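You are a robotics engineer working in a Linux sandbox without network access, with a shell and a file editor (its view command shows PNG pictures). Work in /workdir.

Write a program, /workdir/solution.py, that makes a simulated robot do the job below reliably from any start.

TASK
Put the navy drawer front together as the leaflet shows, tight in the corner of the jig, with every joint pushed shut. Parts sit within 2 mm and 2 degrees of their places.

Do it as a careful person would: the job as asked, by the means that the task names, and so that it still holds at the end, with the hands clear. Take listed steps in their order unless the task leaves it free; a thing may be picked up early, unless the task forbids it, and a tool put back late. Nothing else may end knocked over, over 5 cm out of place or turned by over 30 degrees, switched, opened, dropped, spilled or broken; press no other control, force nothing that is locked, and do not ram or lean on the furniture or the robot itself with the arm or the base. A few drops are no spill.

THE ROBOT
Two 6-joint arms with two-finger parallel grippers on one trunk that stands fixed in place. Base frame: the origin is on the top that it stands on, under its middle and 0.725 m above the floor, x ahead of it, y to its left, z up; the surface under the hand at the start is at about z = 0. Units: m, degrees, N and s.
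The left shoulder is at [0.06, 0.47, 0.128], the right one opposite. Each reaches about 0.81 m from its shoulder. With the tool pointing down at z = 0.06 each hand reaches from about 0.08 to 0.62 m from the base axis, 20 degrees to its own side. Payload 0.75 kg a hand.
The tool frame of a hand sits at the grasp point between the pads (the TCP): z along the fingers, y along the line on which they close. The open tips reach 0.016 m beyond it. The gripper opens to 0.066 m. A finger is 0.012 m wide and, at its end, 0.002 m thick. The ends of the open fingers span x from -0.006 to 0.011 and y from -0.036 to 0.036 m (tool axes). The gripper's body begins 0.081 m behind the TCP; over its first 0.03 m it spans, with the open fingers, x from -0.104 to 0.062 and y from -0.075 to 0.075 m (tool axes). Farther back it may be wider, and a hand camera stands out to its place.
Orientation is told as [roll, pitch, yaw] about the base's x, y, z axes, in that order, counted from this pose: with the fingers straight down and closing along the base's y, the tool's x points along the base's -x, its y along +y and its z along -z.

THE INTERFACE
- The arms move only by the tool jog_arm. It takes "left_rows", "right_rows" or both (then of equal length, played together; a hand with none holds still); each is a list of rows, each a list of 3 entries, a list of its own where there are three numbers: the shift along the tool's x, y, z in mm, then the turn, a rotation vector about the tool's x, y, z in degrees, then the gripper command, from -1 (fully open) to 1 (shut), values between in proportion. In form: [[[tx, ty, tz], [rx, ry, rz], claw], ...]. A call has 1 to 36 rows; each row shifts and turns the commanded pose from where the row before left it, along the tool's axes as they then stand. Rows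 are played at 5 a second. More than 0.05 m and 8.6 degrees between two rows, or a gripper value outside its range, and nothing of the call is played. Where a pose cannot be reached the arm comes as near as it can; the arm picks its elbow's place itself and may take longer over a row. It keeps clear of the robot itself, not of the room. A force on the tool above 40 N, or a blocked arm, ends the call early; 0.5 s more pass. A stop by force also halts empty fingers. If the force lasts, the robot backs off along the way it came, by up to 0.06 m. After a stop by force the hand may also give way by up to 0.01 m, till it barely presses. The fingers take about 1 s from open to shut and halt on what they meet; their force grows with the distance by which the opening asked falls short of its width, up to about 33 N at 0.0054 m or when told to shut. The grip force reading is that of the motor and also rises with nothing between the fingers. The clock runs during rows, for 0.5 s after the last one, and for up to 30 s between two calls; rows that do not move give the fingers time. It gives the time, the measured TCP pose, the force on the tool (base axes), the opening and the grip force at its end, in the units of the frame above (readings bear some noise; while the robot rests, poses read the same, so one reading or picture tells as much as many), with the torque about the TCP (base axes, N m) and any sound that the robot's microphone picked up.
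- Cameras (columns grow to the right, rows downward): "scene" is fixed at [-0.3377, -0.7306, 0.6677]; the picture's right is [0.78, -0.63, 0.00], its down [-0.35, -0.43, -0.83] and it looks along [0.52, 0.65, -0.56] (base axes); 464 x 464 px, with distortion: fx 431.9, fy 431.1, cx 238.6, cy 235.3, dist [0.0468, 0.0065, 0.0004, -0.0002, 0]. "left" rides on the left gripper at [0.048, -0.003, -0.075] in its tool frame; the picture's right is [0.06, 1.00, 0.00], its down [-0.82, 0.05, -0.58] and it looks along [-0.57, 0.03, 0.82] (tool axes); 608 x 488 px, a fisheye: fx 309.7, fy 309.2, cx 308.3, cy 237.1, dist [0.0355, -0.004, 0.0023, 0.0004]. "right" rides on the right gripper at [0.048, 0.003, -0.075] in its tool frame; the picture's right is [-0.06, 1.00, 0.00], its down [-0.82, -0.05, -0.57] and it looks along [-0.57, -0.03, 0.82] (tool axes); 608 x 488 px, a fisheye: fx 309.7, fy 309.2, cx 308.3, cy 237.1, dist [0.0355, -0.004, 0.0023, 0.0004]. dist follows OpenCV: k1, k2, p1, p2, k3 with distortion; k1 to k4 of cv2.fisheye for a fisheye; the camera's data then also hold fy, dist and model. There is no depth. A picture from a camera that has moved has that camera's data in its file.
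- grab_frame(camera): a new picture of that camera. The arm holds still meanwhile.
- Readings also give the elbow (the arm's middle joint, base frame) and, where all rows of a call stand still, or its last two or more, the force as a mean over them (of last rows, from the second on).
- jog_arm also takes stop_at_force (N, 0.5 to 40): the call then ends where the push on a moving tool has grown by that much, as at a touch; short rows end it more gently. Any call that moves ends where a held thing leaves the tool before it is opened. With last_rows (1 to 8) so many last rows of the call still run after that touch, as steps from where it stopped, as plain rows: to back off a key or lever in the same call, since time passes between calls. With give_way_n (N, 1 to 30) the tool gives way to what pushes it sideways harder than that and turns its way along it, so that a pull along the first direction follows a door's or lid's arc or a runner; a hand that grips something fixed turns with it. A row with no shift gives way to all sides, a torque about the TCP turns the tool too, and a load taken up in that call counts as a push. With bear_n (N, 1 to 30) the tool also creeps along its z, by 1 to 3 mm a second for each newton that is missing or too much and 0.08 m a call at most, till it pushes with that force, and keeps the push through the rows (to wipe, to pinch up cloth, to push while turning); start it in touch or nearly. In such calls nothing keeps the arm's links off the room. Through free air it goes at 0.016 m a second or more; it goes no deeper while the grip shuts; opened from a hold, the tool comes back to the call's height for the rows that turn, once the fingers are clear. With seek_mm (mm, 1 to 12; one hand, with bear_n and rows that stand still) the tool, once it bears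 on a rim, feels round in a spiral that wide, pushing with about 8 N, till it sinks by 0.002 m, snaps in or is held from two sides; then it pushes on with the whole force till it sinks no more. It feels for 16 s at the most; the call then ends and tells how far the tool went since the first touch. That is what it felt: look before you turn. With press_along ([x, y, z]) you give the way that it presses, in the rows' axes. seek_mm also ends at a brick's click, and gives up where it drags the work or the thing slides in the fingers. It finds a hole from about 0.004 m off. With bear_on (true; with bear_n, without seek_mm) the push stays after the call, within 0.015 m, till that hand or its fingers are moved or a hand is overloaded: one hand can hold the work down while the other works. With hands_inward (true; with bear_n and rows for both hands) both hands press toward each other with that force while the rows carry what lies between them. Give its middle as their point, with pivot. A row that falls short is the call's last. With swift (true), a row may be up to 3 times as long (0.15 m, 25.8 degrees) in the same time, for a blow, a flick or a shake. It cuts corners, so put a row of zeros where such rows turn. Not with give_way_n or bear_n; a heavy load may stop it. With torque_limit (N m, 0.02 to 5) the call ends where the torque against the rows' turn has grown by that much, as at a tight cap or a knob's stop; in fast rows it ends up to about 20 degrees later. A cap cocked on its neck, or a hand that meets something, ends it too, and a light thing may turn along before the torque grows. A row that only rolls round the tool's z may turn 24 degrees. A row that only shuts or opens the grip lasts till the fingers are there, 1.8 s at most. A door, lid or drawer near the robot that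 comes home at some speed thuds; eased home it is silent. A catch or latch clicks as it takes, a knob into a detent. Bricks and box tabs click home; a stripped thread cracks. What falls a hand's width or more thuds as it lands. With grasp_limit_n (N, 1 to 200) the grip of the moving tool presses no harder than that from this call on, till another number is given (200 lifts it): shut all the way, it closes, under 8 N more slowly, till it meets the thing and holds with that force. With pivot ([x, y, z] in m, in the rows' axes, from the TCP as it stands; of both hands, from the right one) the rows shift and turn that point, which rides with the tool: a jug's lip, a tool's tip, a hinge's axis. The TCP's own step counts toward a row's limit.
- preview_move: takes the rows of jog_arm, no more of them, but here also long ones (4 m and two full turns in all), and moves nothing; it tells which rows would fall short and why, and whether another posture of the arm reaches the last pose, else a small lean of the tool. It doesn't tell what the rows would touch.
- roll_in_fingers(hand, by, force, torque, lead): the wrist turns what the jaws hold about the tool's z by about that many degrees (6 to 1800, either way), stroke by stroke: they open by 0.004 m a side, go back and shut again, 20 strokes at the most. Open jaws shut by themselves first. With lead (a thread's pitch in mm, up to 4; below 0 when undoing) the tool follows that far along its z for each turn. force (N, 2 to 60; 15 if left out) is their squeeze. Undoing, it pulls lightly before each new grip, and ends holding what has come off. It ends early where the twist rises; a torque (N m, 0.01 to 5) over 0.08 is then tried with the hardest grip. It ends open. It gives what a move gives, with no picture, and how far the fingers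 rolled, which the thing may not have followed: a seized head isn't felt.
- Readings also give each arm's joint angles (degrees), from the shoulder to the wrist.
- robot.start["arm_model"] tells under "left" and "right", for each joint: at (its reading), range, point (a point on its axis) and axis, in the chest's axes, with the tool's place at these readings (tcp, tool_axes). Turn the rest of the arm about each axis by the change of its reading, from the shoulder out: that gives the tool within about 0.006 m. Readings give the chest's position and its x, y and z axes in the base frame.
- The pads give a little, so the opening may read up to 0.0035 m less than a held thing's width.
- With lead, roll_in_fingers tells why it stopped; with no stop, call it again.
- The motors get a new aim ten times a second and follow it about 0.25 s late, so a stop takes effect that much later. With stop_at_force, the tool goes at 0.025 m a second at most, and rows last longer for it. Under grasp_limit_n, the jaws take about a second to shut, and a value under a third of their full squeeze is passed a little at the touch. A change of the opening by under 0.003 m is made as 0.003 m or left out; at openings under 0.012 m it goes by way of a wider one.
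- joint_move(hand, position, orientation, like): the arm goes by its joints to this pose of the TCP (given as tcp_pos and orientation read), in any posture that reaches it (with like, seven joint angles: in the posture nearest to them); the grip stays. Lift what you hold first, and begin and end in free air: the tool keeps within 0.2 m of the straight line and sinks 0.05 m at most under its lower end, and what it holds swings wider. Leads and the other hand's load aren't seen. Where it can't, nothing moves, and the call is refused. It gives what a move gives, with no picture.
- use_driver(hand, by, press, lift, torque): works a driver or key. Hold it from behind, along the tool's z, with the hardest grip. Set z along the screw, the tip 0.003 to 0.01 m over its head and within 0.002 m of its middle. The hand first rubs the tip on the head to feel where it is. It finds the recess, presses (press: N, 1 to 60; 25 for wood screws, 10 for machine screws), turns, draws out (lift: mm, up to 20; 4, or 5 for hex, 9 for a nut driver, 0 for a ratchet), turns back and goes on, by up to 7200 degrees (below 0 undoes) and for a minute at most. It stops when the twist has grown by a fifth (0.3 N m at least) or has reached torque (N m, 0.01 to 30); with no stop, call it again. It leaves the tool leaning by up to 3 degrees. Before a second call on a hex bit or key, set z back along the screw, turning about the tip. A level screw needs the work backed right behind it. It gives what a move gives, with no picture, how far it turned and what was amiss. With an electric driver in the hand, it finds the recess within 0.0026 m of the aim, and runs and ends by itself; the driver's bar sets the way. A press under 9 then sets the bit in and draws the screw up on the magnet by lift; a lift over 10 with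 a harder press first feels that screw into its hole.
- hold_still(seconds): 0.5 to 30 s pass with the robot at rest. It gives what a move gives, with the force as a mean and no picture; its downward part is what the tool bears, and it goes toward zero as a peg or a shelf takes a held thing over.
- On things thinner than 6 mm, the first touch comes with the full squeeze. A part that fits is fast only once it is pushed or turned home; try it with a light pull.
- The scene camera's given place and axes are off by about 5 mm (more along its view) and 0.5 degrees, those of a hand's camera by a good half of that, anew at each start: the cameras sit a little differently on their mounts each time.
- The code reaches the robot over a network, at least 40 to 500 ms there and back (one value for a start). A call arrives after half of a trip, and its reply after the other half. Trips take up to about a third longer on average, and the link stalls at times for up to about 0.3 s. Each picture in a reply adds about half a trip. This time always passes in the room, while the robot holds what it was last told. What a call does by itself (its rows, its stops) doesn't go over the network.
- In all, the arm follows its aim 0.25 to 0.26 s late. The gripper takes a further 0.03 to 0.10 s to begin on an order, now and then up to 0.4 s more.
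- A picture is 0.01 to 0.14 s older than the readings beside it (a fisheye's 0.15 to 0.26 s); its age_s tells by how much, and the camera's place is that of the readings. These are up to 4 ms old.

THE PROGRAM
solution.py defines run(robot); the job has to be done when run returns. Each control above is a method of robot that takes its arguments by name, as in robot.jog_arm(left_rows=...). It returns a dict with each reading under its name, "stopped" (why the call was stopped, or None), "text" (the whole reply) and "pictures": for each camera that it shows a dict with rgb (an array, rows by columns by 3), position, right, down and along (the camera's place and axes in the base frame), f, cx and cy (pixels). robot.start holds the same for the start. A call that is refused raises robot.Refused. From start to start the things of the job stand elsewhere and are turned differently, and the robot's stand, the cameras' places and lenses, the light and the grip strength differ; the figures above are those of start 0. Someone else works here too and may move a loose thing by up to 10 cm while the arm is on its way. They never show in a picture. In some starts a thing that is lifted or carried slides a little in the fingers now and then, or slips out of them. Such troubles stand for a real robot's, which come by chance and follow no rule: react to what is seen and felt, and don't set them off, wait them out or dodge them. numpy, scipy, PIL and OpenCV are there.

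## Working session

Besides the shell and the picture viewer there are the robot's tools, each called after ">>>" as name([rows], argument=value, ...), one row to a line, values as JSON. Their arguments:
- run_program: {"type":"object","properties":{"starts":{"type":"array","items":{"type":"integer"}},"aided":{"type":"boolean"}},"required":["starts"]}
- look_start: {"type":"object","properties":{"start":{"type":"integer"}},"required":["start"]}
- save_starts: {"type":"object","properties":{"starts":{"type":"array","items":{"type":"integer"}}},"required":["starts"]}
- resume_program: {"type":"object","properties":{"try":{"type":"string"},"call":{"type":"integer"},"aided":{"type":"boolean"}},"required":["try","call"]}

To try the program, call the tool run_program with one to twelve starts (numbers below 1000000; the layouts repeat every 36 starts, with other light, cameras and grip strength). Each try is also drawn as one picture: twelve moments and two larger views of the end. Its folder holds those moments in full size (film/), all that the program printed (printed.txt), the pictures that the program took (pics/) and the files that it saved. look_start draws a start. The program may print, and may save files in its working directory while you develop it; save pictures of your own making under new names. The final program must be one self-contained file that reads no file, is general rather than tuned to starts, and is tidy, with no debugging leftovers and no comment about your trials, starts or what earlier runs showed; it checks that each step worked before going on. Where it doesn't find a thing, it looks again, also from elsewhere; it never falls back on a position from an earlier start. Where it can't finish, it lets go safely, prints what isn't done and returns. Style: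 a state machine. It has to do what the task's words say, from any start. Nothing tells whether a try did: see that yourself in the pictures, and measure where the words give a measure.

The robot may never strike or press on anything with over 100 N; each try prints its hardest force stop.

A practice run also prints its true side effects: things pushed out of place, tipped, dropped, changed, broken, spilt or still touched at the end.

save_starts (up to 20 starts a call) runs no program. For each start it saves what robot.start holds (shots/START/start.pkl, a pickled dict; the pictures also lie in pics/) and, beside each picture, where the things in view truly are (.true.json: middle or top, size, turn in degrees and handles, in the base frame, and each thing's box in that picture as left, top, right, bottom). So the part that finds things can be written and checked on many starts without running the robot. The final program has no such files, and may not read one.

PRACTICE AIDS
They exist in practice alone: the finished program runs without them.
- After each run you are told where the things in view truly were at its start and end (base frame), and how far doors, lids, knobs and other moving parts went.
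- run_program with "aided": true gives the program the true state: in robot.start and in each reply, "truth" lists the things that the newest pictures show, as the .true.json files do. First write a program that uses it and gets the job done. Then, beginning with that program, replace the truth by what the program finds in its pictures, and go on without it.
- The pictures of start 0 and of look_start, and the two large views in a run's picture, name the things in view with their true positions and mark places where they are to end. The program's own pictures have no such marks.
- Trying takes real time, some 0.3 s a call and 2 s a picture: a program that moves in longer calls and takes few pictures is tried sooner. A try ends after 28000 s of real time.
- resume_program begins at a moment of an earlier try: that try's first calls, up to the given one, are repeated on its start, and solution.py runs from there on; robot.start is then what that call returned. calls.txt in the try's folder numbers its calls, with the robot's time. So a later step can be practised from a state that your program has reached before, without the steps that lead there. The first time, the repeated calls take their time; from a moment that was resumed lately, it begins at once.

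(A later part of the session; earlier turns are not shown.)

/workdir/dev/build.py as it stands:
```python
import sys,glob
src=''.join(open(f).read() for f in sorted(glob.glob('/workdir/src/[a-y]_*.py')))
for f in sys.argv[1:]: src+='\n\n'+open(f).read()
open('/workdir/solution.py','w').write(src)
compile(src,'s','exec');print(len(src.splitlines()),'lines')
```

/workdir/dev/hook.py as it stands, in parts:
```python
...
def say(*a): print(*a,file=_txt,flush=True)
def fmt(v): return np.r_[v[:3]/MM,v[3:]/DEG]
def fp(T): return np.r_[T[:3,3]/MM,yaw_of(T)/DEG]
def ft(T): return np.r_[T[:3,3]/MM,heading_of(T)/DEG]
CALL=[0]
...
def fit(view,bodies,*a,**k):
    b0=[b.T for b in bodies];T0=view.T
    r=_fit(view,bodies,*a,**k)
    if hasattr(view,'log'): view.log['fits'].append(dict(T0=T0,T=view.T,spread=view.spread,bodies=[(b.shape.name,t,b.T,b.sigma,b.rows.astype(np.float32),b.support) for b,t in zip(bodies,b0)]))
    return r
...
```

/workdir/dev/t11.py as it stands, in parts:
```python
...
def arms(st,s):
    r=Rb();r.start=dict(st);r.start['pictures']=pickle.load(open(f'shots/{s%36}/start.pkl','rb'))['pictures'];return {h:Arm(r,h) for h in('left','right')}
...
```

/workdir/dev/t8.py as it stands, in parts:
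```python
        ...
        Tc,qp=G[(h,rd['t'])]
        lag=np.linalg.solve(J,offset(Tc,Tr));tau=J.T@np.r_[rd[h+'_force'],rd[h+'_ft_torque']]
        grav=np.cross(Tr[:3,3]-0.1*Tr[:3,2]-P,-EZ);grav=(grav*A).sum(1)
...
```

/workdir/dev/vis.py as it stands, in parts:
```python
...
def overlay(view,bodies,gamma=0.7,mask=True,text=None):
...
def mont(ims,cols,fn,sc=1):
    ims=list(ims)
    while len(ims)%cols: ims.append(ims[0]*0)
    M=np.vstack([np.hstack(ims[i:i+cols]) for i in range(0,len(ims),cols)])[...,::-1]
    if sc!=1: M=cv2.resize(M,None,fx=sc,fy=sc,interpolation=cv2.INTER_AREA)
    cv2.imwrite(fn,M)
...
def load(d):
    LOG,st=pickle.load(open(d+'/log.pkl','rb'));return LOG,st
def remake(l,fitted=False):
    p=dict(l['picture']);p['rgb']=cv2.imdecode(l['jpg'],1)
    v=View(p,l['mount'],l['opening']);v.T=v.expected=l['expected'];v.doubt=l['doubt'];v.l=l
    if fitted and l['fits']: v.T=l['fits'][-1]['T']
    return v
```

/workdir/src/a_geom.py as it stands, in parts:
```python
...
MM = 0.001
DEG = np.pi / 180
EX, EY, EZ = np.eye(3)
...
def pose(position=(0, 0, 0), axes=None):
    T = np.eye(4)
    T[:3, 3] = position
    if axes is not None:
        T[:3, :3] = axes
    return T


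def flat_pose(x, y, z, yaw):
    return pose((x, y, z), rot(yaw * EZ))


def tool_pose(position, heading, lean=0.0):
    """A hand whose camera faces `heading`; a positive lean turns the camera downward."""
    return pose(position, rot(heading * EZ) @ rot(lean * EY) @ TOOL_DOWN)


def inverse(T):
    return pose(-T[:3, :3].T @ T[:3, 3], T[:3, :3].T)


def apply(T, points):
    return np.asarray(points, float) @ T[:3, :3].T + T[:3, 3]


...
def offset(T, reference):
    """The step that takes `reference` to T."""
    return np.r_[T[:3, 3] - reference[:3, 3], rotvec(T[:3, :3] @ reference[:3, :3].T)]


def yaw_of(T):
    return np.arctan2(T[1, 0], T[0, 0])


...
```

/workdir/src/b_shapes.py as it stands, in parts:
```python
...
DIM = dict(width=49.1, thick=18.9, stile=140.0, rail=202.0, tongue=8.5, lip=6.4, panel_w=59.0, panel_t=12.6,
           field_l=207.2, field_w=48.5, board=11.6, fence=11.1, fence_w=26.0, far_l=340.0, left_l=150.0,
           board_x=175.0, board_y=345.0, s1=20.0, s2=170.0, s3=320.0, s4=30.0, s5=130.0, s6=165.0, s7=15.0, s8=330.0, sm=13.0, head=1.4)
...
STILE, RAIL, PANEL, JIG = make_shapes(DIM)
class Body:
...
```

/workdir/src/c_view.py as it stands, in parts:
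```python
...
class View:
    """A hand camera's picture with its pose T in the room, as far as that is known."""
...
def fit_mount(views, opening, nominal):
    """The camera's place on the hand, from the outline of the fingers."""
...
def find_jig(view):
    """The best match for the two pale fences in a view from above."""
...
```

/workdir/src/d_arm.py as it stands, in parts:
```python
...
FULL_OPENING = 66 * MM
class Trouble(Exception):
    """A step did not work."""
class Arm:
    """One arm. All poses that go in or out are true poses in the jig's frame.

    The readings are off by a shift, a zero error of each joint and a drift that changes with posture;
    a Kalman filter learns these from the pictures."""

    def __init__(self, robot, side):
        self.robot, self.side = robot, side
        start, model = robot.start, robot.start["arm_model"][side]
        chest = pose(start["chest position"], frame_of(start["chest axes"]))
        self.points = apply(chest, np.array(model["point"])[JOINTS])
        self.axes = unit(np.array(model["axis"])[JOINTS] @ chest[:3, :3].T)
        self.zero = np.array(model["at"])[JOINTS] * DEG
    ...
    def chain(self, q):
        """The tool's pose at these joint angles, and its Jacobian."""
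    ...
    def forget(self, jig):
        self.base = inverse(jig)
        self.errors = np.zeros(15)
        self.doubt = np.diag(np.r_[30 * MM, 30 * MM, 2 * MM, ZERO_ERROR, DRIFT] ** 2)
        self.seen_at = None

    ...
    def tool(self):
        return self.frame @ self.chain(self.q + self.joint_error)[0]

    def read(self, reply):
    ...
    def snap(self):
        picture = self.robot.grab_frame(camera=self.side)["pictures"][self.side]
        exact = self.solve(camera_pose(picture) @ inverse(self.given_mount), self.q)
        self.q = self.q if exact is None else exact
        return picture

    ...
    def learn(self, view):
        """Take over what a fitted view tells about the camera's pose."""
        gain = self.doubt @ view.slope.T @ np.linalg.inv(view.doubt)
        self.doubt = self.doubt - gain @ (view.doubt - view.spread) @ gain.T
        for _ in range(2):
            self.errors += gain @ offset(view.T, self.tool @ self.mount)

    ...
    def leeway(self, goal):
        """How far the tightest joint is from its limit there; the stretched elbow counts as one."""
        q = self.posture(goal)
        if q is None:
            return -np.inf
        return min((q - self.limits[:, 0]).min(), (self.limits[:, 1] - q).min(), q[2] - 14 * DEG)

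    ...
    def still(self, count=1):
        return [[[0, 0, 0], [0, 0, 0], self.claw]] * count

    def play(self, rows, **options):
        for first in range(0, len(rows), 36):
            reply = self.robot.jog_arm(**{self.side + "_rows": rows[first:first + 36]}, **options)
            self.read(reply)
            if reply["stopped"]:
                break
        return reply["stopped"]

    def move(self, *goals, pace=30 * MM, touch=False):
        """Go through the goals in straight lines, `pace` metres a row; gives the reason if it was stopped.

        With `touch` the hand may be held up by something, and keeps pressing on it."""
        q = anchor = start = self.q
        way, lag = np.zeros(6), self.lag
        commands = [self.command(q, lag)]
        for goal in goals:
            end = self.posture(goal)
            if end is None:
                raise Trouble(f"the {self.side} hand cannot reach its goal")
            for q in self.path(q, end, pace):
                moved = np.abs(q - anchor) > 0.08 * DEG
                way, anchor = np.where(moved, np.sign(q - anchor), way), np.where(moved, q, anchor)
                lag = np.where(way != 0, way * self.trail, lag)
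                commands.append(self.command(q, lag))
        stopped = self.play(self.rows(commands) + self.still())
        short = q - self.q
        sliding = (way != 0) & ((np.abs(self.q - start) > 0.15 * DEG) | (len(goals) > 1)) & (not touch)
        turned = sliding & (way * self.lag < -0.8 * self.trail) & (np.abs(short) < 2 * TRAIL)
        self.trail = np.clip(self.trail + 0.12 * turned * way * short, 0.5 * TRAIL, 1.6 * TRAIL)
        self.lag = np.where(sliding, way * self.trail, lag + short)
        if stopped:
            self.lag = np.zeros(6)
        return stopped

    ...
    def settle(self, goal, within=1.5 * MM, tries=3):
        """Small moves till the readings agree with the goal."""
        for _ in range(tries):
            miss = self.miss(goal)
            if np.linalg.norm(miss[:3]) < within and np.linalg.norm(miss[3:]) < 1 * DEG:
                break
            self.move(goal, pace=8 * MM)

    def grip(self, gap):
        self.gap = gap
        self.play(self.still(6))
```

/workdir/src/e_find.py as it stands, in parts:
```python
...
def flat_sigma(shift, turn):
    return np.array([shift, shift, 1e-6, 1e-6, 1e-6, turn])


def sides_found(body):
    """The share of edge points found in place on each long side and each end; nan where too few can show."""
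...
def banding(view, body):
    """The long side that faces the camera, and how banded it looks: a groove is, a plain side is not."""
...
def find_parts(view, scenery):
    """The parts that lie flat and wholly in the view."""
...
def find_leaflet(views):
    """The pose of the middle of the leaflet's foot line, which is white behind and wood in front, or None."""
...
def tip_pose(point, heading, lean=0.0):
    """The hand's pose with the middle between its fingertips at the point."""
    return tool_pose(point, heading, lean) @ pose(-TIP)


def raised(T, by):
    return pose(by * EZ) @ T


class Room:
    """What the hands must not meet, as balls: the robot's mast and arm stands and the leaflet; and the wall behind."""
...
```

```bash
cd /workdir; cat > src/f_job.py <<'E'


# ---------------------------------------------------------------- the job

class Place:
    """Where a part ends in the jig, and where it is set down before it is pushed there."""

    def __init__(self, name, shape, x, y, yaw, lead):
        self.name, self.shape = name, shape
        self.T = flat_pose(x * MM, y * MM, DIM["board"] * MM, yaw * DEG)
        self.landing = pose(np.r_[lead, 0] * -MM) @ self.T


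def leaflet_steps():
    half, across, along = DIM["width"] / 2, DIM["stile"], 2 * DIM["width"] + DIM["rail"]
    return [Place("left stile", STILE, -across / 2, -half, 180, (8, 14)),
            Place("far rail", RAIL, -half, -along / 2, 90, (14, 16)),
            Place("panel", PANEL, -across / 2, -along / 2, 90, (24, 16)),
            Place("near rail", RAIL, half - across, -along / 2, -90, (20, 16)),
            Place("right stile", STILE, -across / 2, half - along, 0, (8, 20))]


HALF_TURN = flat_pose(0, 0, 0, np.pi)
TRAVEL_HEIGHT = 58 * MM


def tip_of(T):
    return apply(T, TIP)


def in_place(body):
    """Whether the last fit found the body's edges where they ought to be."""
    if body.shape is JIG:
        return body.seen >= 25 and body.support > 0.55
    sides = sides_found(body)
    return body.support > 0.55 and np.isfinite(sides).sum() >= 2 and np.nanmin(sides) > 0.35


class Job:
    def __init__(self, robot):
        self.robot = robot
        self.arms = [Arm(robot, "left"), Arm(robot, "right")]
        self.places = leaflet_steps()
        self.jig = Body(JIG, np.eye(4))
        self.loose, self.built = [], []
        self.room = None
        self.arm = self.part = self.hold = self.held = None

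    # seeing

    def look(self, arm, *parts):
        """Take a picture and fit the jig, what is built and these parts to it; each gets `found`."""
        view = arm.view(arm.snap())
        bodies = [self.jig, *self.built, *[part for part in parts if part not in self.built]]
        scenery = [part for part in self.loose if part not in bodies]
        before = [body.T for body in bodies]
        trying = bodies
        while trying:
            view.T = view.expected
            for body, T in zip(bodies, before):
                body.T, body.found = T, False
            fit(view, trying, view.doubt, (12, 8, 5, 3, 3), scenery + [body for body in bodies if body not in trying])
            failed = [body for body in trying if not in_place(body)]
            if all(body.seen < 12 for body in failed):
                break
            trying = [body for body in trying if body not in failed or body.support > min(b.support for b in failed if b.seen >= 12)]
        for body, T in zip(bodies, before):
            body.found = body in trying and in_place(body)
            body.T = body.T if body.found else T
        if any(body.found for body in bodies):
            arm.learn(view)
        else:
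            view.T = view.expected
        return view

    def scan(self, arm):
        """Look for loose parts from where the hand is."""
        view = self.look(arm)
        for part in find_parts(view, [self.jig]):
            if any(np.linalg.norm((part.T - other.T)[:2, 3]) < 0.03 for other in self.built):
                continue
            part.groove_known = part.shape is PANEL
            self.loose = [other for other in self.loose if np.linalg.norm((part.T - other.T)[:2, 3]) > 0.03] + [part]
        return view

    # moving

    def boxes(self):
        if self.held is None:
            return [(np.eye(4), HAND)]
        return [(np.eye(4), HAND), (self.held, self.part.shape.solids)]

    def clearance(self, T):
        return min(self.room.clearance(T @ frame, boxes) for frame, boxes in self.boxes()) if self.room else np.inf

    def strain(self, arm, *poses):
        """How awkward these poses are for the arm: 0 is easy, infinite is out of the question."""
        total = 0
        for T in poses:
            clear = self.clearance(T)
            leeway = arm.leeway(T) if clear > 3 * MM else -1
            if leeway < 0:
                return np.inf
            total += 3 * max(0, 1 - leeway / (18 * DEG)) ** 2 + 3 * max(0, 1 - clear / (35 * MM)) ** 2
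        return total

    def travel(self, arm, goal):
        """Up, across by the clearest way, and down to the goal."""
        start, end = (raised(T, max(0, TRAVEL_HEIGHT - tip_of(T)[2])) for T in (arm.tool, goal))
        stopped = arm.move(start, end)
        if not stopped and end[2, 3] > goal[2, 3]:
            stopped = arm.move(goal, pace=12 * MM)
        if stopped:
            raise Trouble(f"the {arm.side} hand was stopped on its way: {stopped}")

    def side_pose(self, arm, x, y, z, heading=0, lean=0):
        """A pose in the base frame, mirrored for the right arm."""
        sign = np.sign(arm.points[0, 1])
        return arm.frame @ tool_pose((x, sign * y, z), sign * heading * DEG, lean * DEG)

    def use(self, arm):
        """Get the other hand out of the way."""
        if arm is not self.arm:
            other = self.arms[arm is self.arms[0]]
            self.travel(other, self.side_pose(other, 0.29, 0.44, 0.24))
            self.arm = arm

    # states

    def calibrate(self):
        views = []
        for arm in self.arms[::-1]:
            self.use(arm)
            pictures = [self.robot.start["pictures"][arm.side]]
            self.travel(arm, tool_pose((0.27, 0.03 + 0.05 * np.sign(arm.points[0, 1]), 0.26), 0, -5 * DEG))
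            pictures.append(arm.snap())
            arm.mount, _ = fit_mount([View(picture, arm.mount, FULL_OPENING) for picture in pictures], FULL_OPENING, arm.given_mount)
            arm.forget(find_jig(arm.view(pictures[-1]))[1])
            view = arm.view(pictures[-1])
            fit(view, [self.jig], view.doubt, (20, 12, 8, 5, 3, 3))
            arm.learn(view)
            views.append(view)
            y = -0.10 if arm.side == "left" else -0.24
            for heading, lean, z in ((0, 5, 0.16), (60, 0, 0.13), (-60, 0, 0.13)):
                goal = tool_pose((-0.10, y, z), heading * DEG, lean * DEG)
                if self.strain(arm, goal) < np.inf:
                    self.travel(arm, goal)
                    views.append(self.look(arm))
            for spot in ((0.27, 0.30, 0.27, -90, 10), (0.27, 0.30, 0.27, 0, 10), (0.32, 0.36, 0.27, 90, 10), (0.40, 0.40, 0.25, 0, 10), (0.26, 0.28, 0.27, -135, 0)):
                self.travel(arm, self.side_pose(arm, *spot))
                views.append(self.scan(arm))
        self.room = Room(self.arms[0].frame, [arm.points[0] for arm in self.arms], find_leaflet(views)[1])
        return self.choose

    def holds(self, arm, part, place):
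        """Ways to take the part and set it down, as (cost, the tool's pose in the part's frame, landing pose)."""
        landings = [place.landing, place.landing @ HALF_TURN][:1 + (part.shape is PANEL)]
        best = (np.inf, None, None)
        options = [(abs(lean) / 10 + (lean > 0) + abs(shift) / 12, lean, shift) for lean in (0, -10, 10, -20, 20, -30) for shift in (0, 20, -20, 40, -40)]
        for cost, lean, shift in sorted(options):
            if cost >= best[0]:
                break
            for heading in (0, np.pi):
                hold = tip_pose((shift * MM, 0, (1.5 if part.shape is PANEL else 4) * MM), heading, lean * DEG)
                taking = self.strain(arm, part.T @ hold, raised(part.T @ hold, 0.06))
                for landing in landings if taking < np.inf else ():
                    total = cost + taking + self.strain(arm, landing @ hold, raised(landing @ hold, 0.05))
                    if total < best[0]:
                        best = (total, hold, landing)
        return best

    def choose(self):
        place = self.places[len(self.built)]
        options = [(self.holds(arm, part, place)[0], n, k) for n, part in enumerate(self.loose) if part.shape is place.shape for k, arm in enumerate(self.arms)]
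        cost, n, k = min(options)
        self.part = self.loose[n]
        self.use(self.arms[k])
        return self.inspect

    def track(self):
        view = self.look(self.arm, self.part)
        if not self.part.found:
            raise Trouble("the part is not where it was")
        return view

    def inspect(self):
        arm, part = self.arm, self.part
        if part.groove_known:
            return self.grasp
        options = []
        for side in (1, -1):
            for lean, back in ((-25, 0.06), (-10, 0.075), (5, 0.09), (20, 0.11)):
                goal = part.T @ tool_pose((0, side * back, 0.09), -side * np.pi / 2, lean * DEG)
                options.append((self.strain(arm, goal) + (lean + 25) / 20, len(options), goal))
        self.travel(arm, min(options)[2])
        side, bands = banding(self.track(), part)
        say('bands',side,bands)
        if (bands > 0.05) != (side > 0):
            part.T = part.T @ HALF_TURN
        part.groove_known = True
        return self.grasp

    def grasp(self):
        arm, part = self.arm, self.part
        cost, self.hold, self.landing = self.holds(arm, part, self.places[len(self.built)])
        say('hold',cost,ft(self.hold))
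        arm.gap = FULL_OPENING
        self.travel(arm, raised(part.T @ self.hold, 0.07))
        self.track()
        arm.gap = min(FULL_OPENING, part.shape.width + 11 * MM)
        arm.move(raised(part.T @ self.hold, 0.04), pace=12 * MM)
        self.track()
        for _ in range(4):
            arm.move(raised(part.T @ self.hold, part.shape.height + 4 * MM), pace=8 * MM)
            self.track()
            miss = inverse(part.T @ self.hold) @ arm.tool
            say('hover',fmt(offset(miss,np.eye(4))))
            if abs(miss[1, 3]) < (arm.opening - part.shape.width) / 2 - 2.2 * MM:
                break
        arm.move(part.T @ self.hold, pace=6 * MM)
        self.look(arm, part)
        say('down',part.found,fmt(offset(inverse(part.T @ self.hold) @ arm.tool,np.eye(4))),arm.force)
        arm.grip(0)
        say('grip',arm.opening*1000,arm.force)
        self.held = inverse(self.hold)
        self.loose.remove(part)
        return self.carry

    def watch_load(self):
        part = self.part
        part.T, part.sigma = self.arm.tool @ self.held, np.r_[np.array([8, 1, 3]) * MM, np.array([1, 5, 1]) * DEG]
        self.look(self.arm, part)
        say('load',part.found,part.support,sides_found(part),fmt(offset(inverse(part.T)@self.arm.tool@self.held,np.eye(4))),self.arm.opening*1000)
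        if part.found:
            self.held = inverse(self.arm.tool) @ part.T

    def carry(self):
        arm = self.arm
        arm.move(raised(arm.tool, 0.05), pace=12 * MM)
        self.watch_load()
        self.travel(arm, raised(self.landing @ inverse(self.held), 0.045))
        self.watch_load()
        arm.move(raised(self.landing @ inverse(self.held), 0.024), pace=10 * MM)
        arm.settle(raised(self.landing @ inverse(self.held), 0.022))
        self.watch_load()
        arm.move(raised(self.landing @ inverse(self.held), -2 * MM), pace=6 * MM, touch=True)
        self.watch_load()
        part = self.part
        say('landed',fmt(offset(part.T,self.landing)),arm.force)
        arm.grip(part.shape.width + 6 * MM)
        self.held = None
        arm.move(raised(arm.tool, 0.05), pace=10 * MM)
        part.T, part.sigma = flat_pose(*part.T[:2, 3], self.landing[2, 3], yaw_of(part.T)), flat_sigma(3 * MM, 1.5 * DEG)
        part.target = self.places[len(self.built)].T @ (HALF_TURN if self.landing[:3, 0] @ self.places[len(self.built)].T[:3, 0] < 0 else np.eye(4))
        self.built.append(part)
        self.look(arm)
        self.report()
        return self.push

    def report(self):
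        say(CALL[0],'built',self.jig.found,round(self.jig.support,2),*[f'{p.found:d} {p.support:.2f} {fmt(offset(p.T,p.target))[[0,1,5]]}' for p in self.built])

    def shove(self, part, axis, force):
        arm = self.arm
        corners = apply(part.T, np.array([[x, y, 0] for low, high in part.shape.solids for x in (low[0], high[0]) for y in (low[1], high[1])]))
        low, high = corners.min(0), corners.max(0)
        point = (low + high) / 2
        point[axis], point[2] = low[axis] - 12 * MM, (DIM["board"] + 4) * MM
        arm.gap = float(np.clip((high - low)[1 - axis] - 26 * MM, 20 * MM, FULL_OPENING))
        goal = tip_pose(point, axis * np.pi / 2, -10 * DEG)
        say('shove',axis,force,fp(goal),self.strain(arm,goal))
        self.travel(arm, raised(goal, 0.025))
        arm.move(goal, pace=6 * MM)
        arm.settle(goal)
        self.look(arm)
        say(' before',fmt(offset(arm.tool,goal)),arm.force);self.report()
        way = arm.tool[:3, :3].T @ np.eye(3)[axis]
        arm.play(arm.still(20), bear_n=force, press_along=way.tolist(), bear_on=True)
        say(' pressing',fmt(offset(arm.tool,goal)),arm.force,self.robot.last[arm.side+'_ft_torque'],self.robot.last['t'])
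        T=part.T.copy();T[axis,3]=part.target[axis,3];part.T=T
        self.look(arm)
        say(' seen',fmt(offset(arm.tool,goal)));self.report()
        arm.lag = np.zeros(6)
        back = arm.tool
        back[axis, 3] -= 10 * MM
        arm.move(back, pace=6 * MM)
        say(' back',fmt(offset(arm.tool,back)),arm.force)
        arm.move(raised(back, 0.04), pace=12 * MM)
        say(' up',fmt(offset(arm.tool,raised(back,0.04))),arm.force)
        self.look(arm)
        self.report()

    def push(self):
        self.shove(self.part, 0, 10)
        self.shove(self.part, 1, 10)
        if len(self.built)>1: self.shove(self.part, 1, 25)
        return self.choose if len(self.built) < len(self.places) else None


def run(robot):
    job = Job(robot)
    state = job.calibrate
    while state:
        say('==',CALL[0],state.__name__)
        state = state()
        if state==job.choose: say([(p.shape.name,fp(inverse(job.arms[0].frame)@p.T)) for p in job.loose])
E
sed -i 's/q\[2\] - 14 \* DEG/q[2] - 30 * DEG/' src/d_arm.py; python3 dev/build.py dev/hook.py
```

```text
1178 lines
```

>>> run_program(starts=[13], aided=true)

```text
start 13: the program ran to its end; ended at 416 s after 195 calls; force stops 0; side effects: none; picture: runs/009_start13/film.png
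truly, at the start (base frame, m): short stile middle [0.259, -0.435, 0.01], turned 17.0 degrees; short stile middle [0.322, 0.28, 0.01], turned 177.0 degrees; long rail middle [0.346, 0.473, 0.01], turned -142.0 degrees; long rail middle [0.257, -0.214, 0.01], turned -4.0 degrees; center panel middle [0.287, -0.315, 0.006], turned -8.0 degrees; leaflet middle [0.55, 0.069, 0.133], turned -80.0 degrees
truly, at the end (base frame, m): short stile middle [0.259, -0.435, 0.01], turned 17.0 degrees; short stile middle [0.29, 0.166, 0.022], turned 180.0 degrees; long rail middle [0.346, 0.473, 0.01], turned -142.0 degrees; long rail middle [0.255, -0.216, 0.01], turned -5.0 degrees; center panel middle [0.286, -0.314, 0.006], turned -8.0 degrees; leaflet middle [0.55, 0.069, 0.133], turned -80.0 degrees
Traceback (most recent call last):
  File "solution.py", line 1176, in run
    try: _run(Spy(robot))
         ~~~~^^^^^^^^^^^^
  File "solution.py", line 1139, in run
    state = state()
  File "solution.py", line 1009, in choose
    cost, n, k = min(options)
                 ~~~^^^^^^^^^
ValueError: min() iterable argument is empty
```

```bash
cd /workdir; cut -c1-260 runs/009_start13/log.txt
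```

```text
== 0 calibrate
[('rail', array([ 255.4, -215.8,   -0.8,  175.8])), ('panel', array([ 286.2, -313.3,   -0.8,  172.4])), ('stile', array([320.2, 278.1,  -0.8, 176.9]))]
== 38 choose
== 38 inspect
bands 1.0 0.13591242
== 41 grasp
hold 0.0 [ 3.  0. 21. -0.]
hover [  1.5  -1.1 -22.2   0.2  -0.    0.2]
down True [-0.7  0.1 -0.4 -0.   0.1 -0.4] [ 0.7 -0.3  2.3]
grip 48.4 [ 0.6 -0.3  3.7]
== 51 carry
load True 1.0 [ 1.  1.  1. nan] [ 0.7  0.   0.4  0.  -0.1  0.4] 48.4
load True 1.0 [ 1.  1.  1. nan] [-0.1  0.1  0.   0.2 -0.   0. ] 48.4
load True 1.0 [ 1.  1.  1. nan] [ 0.6  0.2 -0.8 -0.1 -0.3 -0.1] 48.4
load False 0.648854961832061 [1.  0.2 0.9 nan] [-0.1 -1.6 -0.2  0.  -0.1 -0. ] 48.4
landed [ 3.6 -2.1  2.7 -0.3 -0.3  0.7] [-0.3  2.  12.2]
65 built True 0.99 0 0.62 [ -4.4 -16.1   0.7]
== 65 push
shove 0 10 [-156.6  -40.6   32.9  180. ] 0
 before [ 2.9  1.1 -0.6  0.3 -0.2 -0.1] [-0.1 -0.9  2.9]
70 built True 0.73 0 0.76 [ -4.4 -16.1   0.7]
 pressing [10.5 -0.4 -1.2  0.7  0.1 -1.3] [-8.3  4.5  5.8] [0.07, 0.0, 0.02] 178.8
 seen [10.5  0.6 -1.8  0.9  0.3 -1.2]
72 built True 0.78 0 0.77 [  0.  -16.1   0.7]
 back [11.8 -0.1 -0.1 -0.2 -0.2  0.9] [-1.4 -3.5  5.6]
 up [ 4.4 -0.1 -4.   0.3  0.2  0.7] [ 0.6 -1.2 -3.5]
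75 built True 0.91 0 0.52 [  0.  -16.1   0.7]
shove 1 10 [-70.  -78.   32.9 -90. ] 0
 before [-2.9 -0.4  0.  -0.1  0.6  0.4] [ 0.8 -1.2  2. ]
79 built True 0.99 1 0.98 [  0.  -13.7  -0.1]
 pressing [-7.3 20.6 -2.1 -1.6  0.3 -0. ] [  4.  -15.4   1.2] [0.16, 0.16, 0.32] 197.2
 seen [-6.8 21.3 -1.5 -1.6  0.3  0. ]
81 built True 0.99 1 1.00 [ 0.   0.5 -0. ]
 back [-0.1  9.8 -0.5  0.9  0.2  0.3] [-2.9  2.4  0.9]
 up [ 4.4  6.1 -5.5  1.3  0.7  0.3] [-1.   0.3 -4.1]
84 built True 0.97 1 1.00 [ 0.   0.5 -0.1]
[('rail', array([ 254.7, -214.5,   -0.8,  175.8])), ('panel', array([ 285.5, -312. ,   -0.8,  172.4]))]
== 84 choose
== 85 inspect
bands 1.0 0.020904234
== 87 grasp
hold 0.0034893429610622848 [ -3.   0.  21. 180.]
hover [  0.7  -1.1 -23.   -0.3   0.2  -0. ]
down False [-0.8 -0.1  0.5 -0.   0.1  0.3] [0.7 0.5 2.7]
grip 48.4 [1.2 2.3 4.9]
== 96 carry
  STOP 97 stopped in row 5 (right hand): the held thing left the tool; the commanded pose is now the measured one
  TEXT 97 ['stopped in row 5 (right hand): the held thing left the tool; the commanded pose is now the measured one']
load False 0.43333333333333335 [ 0.  1. nan  0.] [-0.2 -1.  -0.4 -0.1  0.1  0. ] 0.0
load False 0.5164835164835165 [ 0.  1. nan  1.] [-1.6 -1.7 -0.4 -0.1  0.2 -0.2] 0.0
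load False 0.532608695652174 [0.  1.  nan 0.9] [-0.9 -0.1 -0.2  0.2  0.2  0. ] 0.0
load False 0.0 [ 0.  0. nan  0.] [-0.5 -0.  -0.4  0.1  0.1  0.1] 0.0
landed [-0.2  1.3 -1.   0.4 -0.2  0.2] [0.1 0.3 2.1]
108 built True 0.96 0 0.00 [ 0.   0.5 -0.1] 0 0.00 [-14.2 -14.7   0.2]
== 108 push
shove 0 10 [ -75.7 -164.8   32.9  180. ] 0
 before [-0.2 -0.1  0.2 -0.3 -0.2  0. ] [0.6 0.3 1. ]
112 built True 0.93 0 1.00 [ 0.   0.5 -0.1] 0 0.12 [-14.2 -14.7   0.2]
 pressing [25.8  2.9 -2.  -0.2  0.5  2.2] [ -7.2 -10.    4.8] [0.22, 0.03, 0.16] 269.9
 seen [27.1  3.1 -2.7 -0.2  0.5  2.2]
114 built True 1.0 0 1.00 [ 0.   0.5 -0.1] 0 0.06 [  0.  -14.7   0.2]
 back [13.9 -0.9  0.3  0.7 -0.4 -0.7] [ 0.  12.3  6.3]
 up [ 12.8 -10.2 -15.7  -2.2   0.6  -1.4] [ 0.   0.  -2.2]
117 built True 1.0 0 1.00 [ 0.   0.5 -0.1] 0 0.00 [  0.  -14.7   0.2]
shove 1 10 [ -24.5 -286.3   32.9  -90. ] 0
 before [-0.5 -1.1  0.6 -0.3 -0.4  0.5] [-3.3 -3.4  1. ]
124 built True 0.96 0 0.00 [ 0.   0.5 -0.1] 0 0.02 [  0.  -14.7   0.2]
 pressing [ 9.2 39.7  2.8 -1.  -0.  -0.5] [ -9.5 -16.3   5.7] [-0.01, -0.09, -0.19] 292.9
 seen [ 8.8 39.4  2.8 -1.   0.1 -0.6]
126 built True 0.98 0 0.00 [ 0.   0.5 -0.1] 0 0.26 [0.  0.  0.2]
 back [ 0.5 10.   0.1  0.8 -0.7  0.3] [0.8 5.  3.8]
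 up [-2.   0.6 -5.3 -0.6 -0.   0.6] [ 0.1  0.4 -3.5]
129 built True 0.95 0 0.00 [ 0.   0.5 -0.1] 0 0.15 [0.  0.  0.2]
shove 1 25 [ -24.5 -271.7   32.9  -90. ] 0
 before [-1.7 -0.3 -2.  -0.2  0.4  0.3] [ 1.8  3.6 -0.8]
136 built True 0.91 0 0.00 [ 0.   0.5 -0.1] 0 0.02 [0.  0.  0.2]
 pressing [10.3 73.7  6.4 -0.4  0.  -0.4] [ -6.3 -11.5   1.5] [-0.02, -0.02, -0.06] 312.4
 seen [10.4 74.9  6.2 -0.4  0.  -0.4]
138 built True 0.98 0 0.00 [ 0.   0.5 -0.1] 0 0.42 [0.  0.  0.2]
 back [ 0.2 21.  -0.3  1.1 -0.4  0.3] [ 1.9 10.   0.9]
 up [ 5.6 -3.3 -4.5 -0.9  0.1 -1.2] [ 4.7  8.2 -0.9]
141 built True 0.96 0 0.31 [ 0.   0.5 -0.1] 0 0.54 [0.  0.  0.2]
[('panel', array([ 285.5, -312. ,   -0.8,  172.4]))]
== 141 choose
== 141 inspect
== 141 grasp
hold 0.0 [ 3.   0.  18.5 -0. ]
hover [  1.6  -0.8 -15.8  -0.1  -0.4  -0. ]
down False [ 1.  -0.4 -0.7  0.2 -0.1  0.2] [0.5 0.3 3.2]
grip 58.3 [ 1.2 -0.7  6.2]
== 150 carry
  STOP 151 stopped in row 5 (right hand): the held thing left the tool; the commanded pose is now the measured one
  TEXT 151 ['stopped in row 5 (right hand): the held thing left the tool; the commanded pose is now the measured one']
load False 0.2111111111111111 [0.5 0.  0.  nan] [ 0.1  0.6  0.1  0.1 -0.1  0.1] 0.0
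load False 0.14893617021276595 [ 0. nan  1. nan] [ 0.1 -0.2  0.3 -0.  -0.1 -0. ] 0.0
load False 0.0 [ 0.  0. nan nan] [ 0.3  0.8 -0.3  0.1  0.   0.1] 0.0
load False 0.0 [ 0.  0. nan nan] [-0.3  0.6 -0.4  0.1  0.1  0. ] 0.0
landed [-0.5 -1.3 -0.9  0.  -0.1  0. ] [1.1 0.9 8.1]
164 built True 0.99 1 0.95 [-0.   0.8  0.2] 0 0.00 [0.  0.  0.2] 0 0.00 [-24.5 -17.3   0. ]
== 164 push
shove 0 10 [-136.  -167.4   32.9  180. ] 0
 before [ 2.6 -0.9 -1.7 -0.1 -0.2  0.2] [-0.5  1.4  2.6]
169 built True 0.9 0 0.00 [-0.   0.8  0.2] 0 0.01 [0.  0.  0.2] 0 0.00 [-24.5 -17.3   0. ]
 pressing [27.4 -1.8 -3.4 -0.3  0.6  2.1] [-7.8 -9.2  6.8] [0.28, 0.1, 0.19] 372.1
 seen [27.4 -1.4 -3.7 -0.3  0.6  2.1]
171 built True 0.82 0 0.00 [-0.   0.8  0.2] 0 0.12 [0.  0.  0.2] 0 0.00 [  0.  -17.3   0. ]
 back [14.3 -1.2  0.4  0.5 -0.2 -1.1] [-2.5  8.3  5.9]
 up [ 14.9  -9.7 -13.2  -2.2  -0.1  -1.5] [-0.2 -0.8 -3.2]
174 built True 1.0 0 1.00 [-0.   0.8  0.2] 0 0.00 [0.  0.  0.2] 0 0.00 [  0.  -17.3   0. ]
shove 1 10 [ -70.  -289.    32.9  -90. ] 0
 before [-0.5  1.   0.7  0.3  0.   0.4] [0.9 0.1 1.8]
178 built True 0.91 0 0.00 [-0.   0.8  0.2] 0 0.22 [0.  0.  0.2] 0 0.00 [  0.  -17.3   0. ]
 pressing [ 9.7 61.1 -1.9 -0.5  0.1 -0.1] [-3.2 -5.9 -0.7] [0.07, -0.02, 0.04] 391.1
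 seen [ 9.4 62.  -2.3 -0.5  0.2 -0.2]
180 built True 1.0 0 0.02 [-0.   0.8  0.2] 0 0.04 [0.  0.  0.2] 0 0.00 [0. 0. 0.]
 back [ 0.3 18.9  0.2  0.3 -0.2  0.2] [3.2 8.6 0.3]
 up [ 0.7 -3.6 -4.9 -0.7  0.3 -0.4] [ 3.2  7.3 -0.9]
183 built True 0.97 0 0.04 [-0.   0.8  0.2] 0 0.05 [0.  0.  0.2] 0 0.00 [0. 0. 0.]
shove 1 25 [ -70.  -271.6   32.9  -90. ] 0
 before [-2.5 -1.6 -1.3 -0.3  0.3  0.1] [ 0.  -1.3 -3.2]
190 built True 0.95 0 0.02 [-0.   0.8  0.2] 0 0.33 [0.  0.  0.2] 0 0.00 [0. 0. 0.]
 pressing [12.9 79.1 12.   0.7 -0.8 -0.3] [-3.2 -7.8 -0.2] [0.06, -0.03, 0.06] 410.7
 seen [12.4 80.3 11.9  0.7 -0.8 -0.3]
192 built True 1.0 0 0.08 [-0.   0.8  0.2] 0 0.02 [0.  0.  0.2] 0 0.00 [0. 0. 0.]
 back [ 0.1 15.3 -5.6 -0.6  0.1 -0. ] [ 3.8  8.2 -1. ]
 up [ 0.4  1.   0.1 -0.  -0.2 -0.4] [ 2.6  8.1 -0.6]
195 built True 1.0 1 1.00 [0.2 0.9 0.2] 0 0.03 [0.  0.  0.2] 0 0.00 [0. 0. 0.]
[]
== 195 choose
Traceback (most recent call last):
  File "solution.py", line 1176, in run
    try: _run(Spy(robot))
         ~~~~^^^^^^^^^^^^
  File "solution.py", line 1139, in run
    state = state()
  File "solution.py", line 1009, in choose
    cost, n, k = min(options)
                 ~~~^^^^^^^^^
ValueError: min() iterable argument is empty
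```

View /workdir/runs/009_start13/film.png

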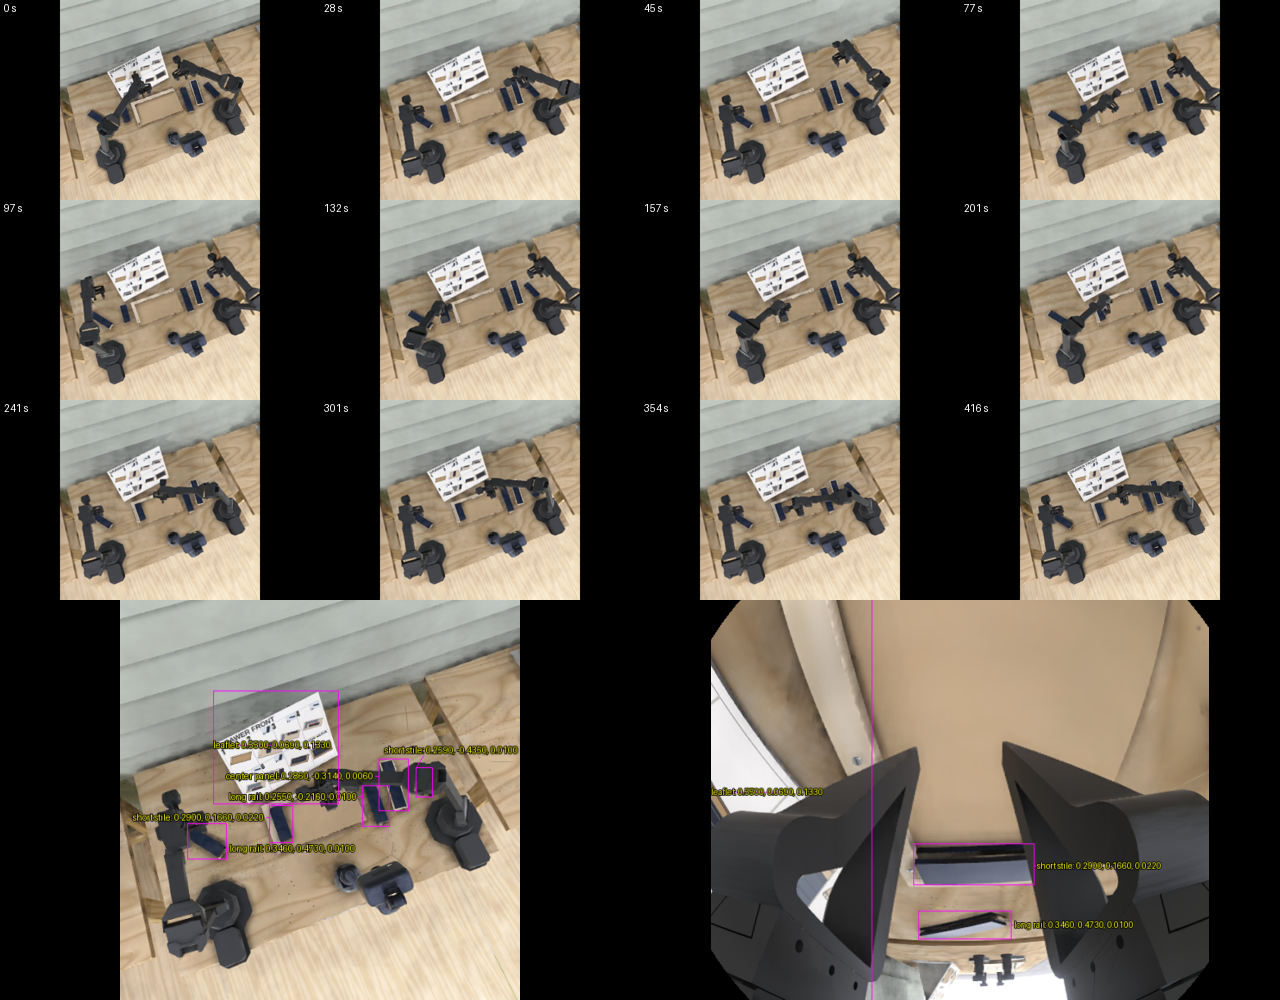

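```bash
cd /workdir; cat > dev/sh.py <<'E'
exec(open('dev/vis.py').read())
SHP={x.name:x for x in(STILE,RAIL,PANEL,JIG)}
LOG,st=load(sys.argv[1]);ims=[]
for c in sys.argv[2:]:
    c=int(c)
    l=[l for l in LOG if l['call']>=abs(c)][0];v=remake(l);B=[]
    if l['fits'] and c>0:
        f=l['fits'][0];v.T=f['T']
        for nm,t0,T,sg,rows,sup in f['bodies']:
            b=Body(SHP[nm],T);b.rows=rows.astype(float);B.append(b)
    ims.append(overlay(v,B,text=str(l['call']),mask=False))
mont(ims,min(3,len(ims)),'v/a.png',0.85 if len(ims)>2 else 1.25)
E
python3 dev/sh.py runs/009_start13 62 70 75 95 98 149; sed -n 90,100p runs/009_start13/calls.txt
```

```text
90 221.6 s jog_arm
91 222.0 s grab_frame
92 224.0 s jog_arm
93 224.4 s grab_frame
94 226.5 s jog_arm
95 226.9 s grab_frame
96 229.5 s jog_arm
97 231.9 s jog_arm
98 232.3 s grab_frame
99 240.7 s jog_arm
100 244.1 s jog_arm
```

View /workdir/v/a.png

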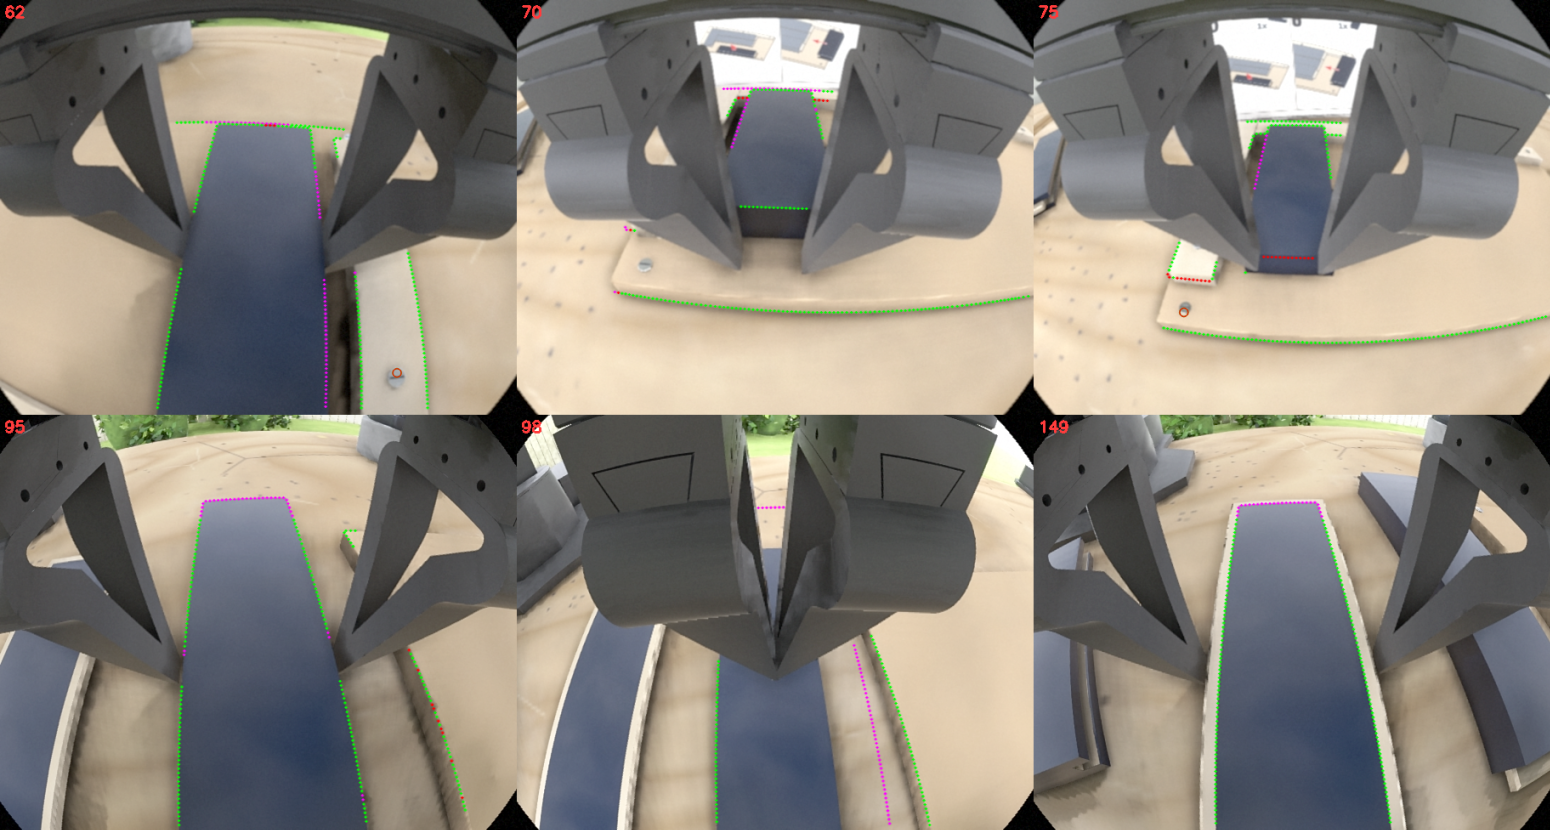

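```bash
cd /workdir; cat > dev/e2.py <<'E'
DATA=[]
def run(robot):
    job=Job(robot);job.scan=job.look
    job.side_pose0=job.side_pose
    job.calibrate()
    for arm in job.arms:
        job.use(arm)
        y=-0.10 if arm.side=='left' else -0.25
        for name,p,h,d in(('far',(-0.012,y,0.016),0,EX),('left',(-0.07,-0.012,0.016),90,EY),('down',(-0.09,y,0.018),0,-EZ),('down',(-0.09,y,0.018),90,-EZ)):
            goal=tip_pose(p,h*DEG,-10*DEG)
            if job.strain(arm,goal)>5: say('skip',name);continue
            job.travel(arm,raised(goal,0.03));arm.move(goal,pace=6*MM);job.look(arm)
            for k in range(12):
                g=pose(d*(k+1)*4*MM)@goal
                st=arm.move(g,pace=4*MM,touch=True)
                r=robot.last;J=arm.chain(arm.q)[1]
                w=np.r_[r[arm.side+'_force'],r[arm.side+'_ft_torque']]
                DATA.append((arm.side,name,h,k,arm.q,arm.lag,J,w))
                say(arm.side,name,k,fmt(offset(arm.tool,goal)),'lag',arm.lag/DEG,'F',w[:3],w[3:]*10,'tau',J.T@w)
                if st or -w[:3]@d>26: break
            job.look(arm);say('  seen',fmt(offset(arm.tool,goal)))
            arm.move(goal,pace=6*MM);say('  back',fmt(offset(arm.tool,goal)))
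    import pickle;pickle.dump(DATA,open('data.pkl','wb'))
E
python3 dev/build.py dev/e2.py dev/hook.py
```

```text
1203 lines
```

>>> run_program(starts=[13,12], aided=true)

```text
start 13: the program ran to its end; ended at 271 s after 128 calls; force stops 1, the hardest at 40 N; side effects: none; picture: runs/010_start13/film.png
truly, at the start (base frame, m): short stile middle [0.259, -0.435, 0.01], turned 17.0 degrees; short stile middle [0.322, 0.28, 0.01], turned 177.0 degrees; long rail middle [0.346, 0.473, 0.01], turned -142.0 degrees; long rail middle [0.257, -0.214, 0.01], turned -4.0 degrees; center panel middle [0.287, -0.315, 0.006], turned -8.0 degrees; leaflet middle [0.55, 0.069, 0.133], turned -80.0 degrees
truly, at the end (base frame, m): short stile middle [0.259, -0.435, 0.01], turned 17.0 degrees; short stile middle [0.322, 0.28, 0.01], turned 177.0 degrees; long rail middle [0.346, 0.473, 0.01], turned -142.0 degrees; long rail middle [0.257, -0.214, 0.01], turned -4.0 degrees; center panel middle [0.287, -0.315, 0.006], turned -8.0 degrees; leaflet middle [0.55, 0.069, 0.133], turned -80.0 degrees

start 12: the program ran to its end; ended at 222 s after 110 calls; force stops 1, the hardest at 40 N; side effects: none; picture: runs/010_start12/film.png
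truly, at the start (base frame, m): short stile middle [0.245, -0.485, 0.01], turned 18.0 degrees; short stile middle [0.325, 0.229, 0.01], turned 127.0 degrees; long rail middle [0.533, 0.299, 0.01], turned 29.0 degrees; long rail middle [0.177, -0.288, 0.01], turned 167.0 degrees; center panel middle [0.443, -0.379, 0.006], turned 92.0 degrees; leaflet middle [0.616, -0.083, 0.133], turned -82.0 degrees
truly, at the end (base frame, m): short stile middle [0.245, -0.485, 0.01], turned 18.0 degrees; short stile middle [0.325, 0.229, 0.01], turned 127.0 degrees; long rail middle [0.533, 0.299, 0.01], turned 29.0 degrees; long rail middle [0.177, -0.288, 0.01], turned 167.0 degrees; leaflet middle [0.616, -0.083, 0.133], turned -82.0 degrees
Traceback (most recent call last):
  File "solution.py", line 1201, in run
    try: _run(Spy(robot))
         ~~~~^^^^^^^^^^^^
  File "solution.py", line 1157, in run
    st=arm.move(g,pace=4*MM,touch=True)
  File "solution.py", line 651, in move
    raise Trouble(f"the {self.side} hand cannot reach its goal")
<run_path>.Trouble: the right hand cannot reach its goal
```

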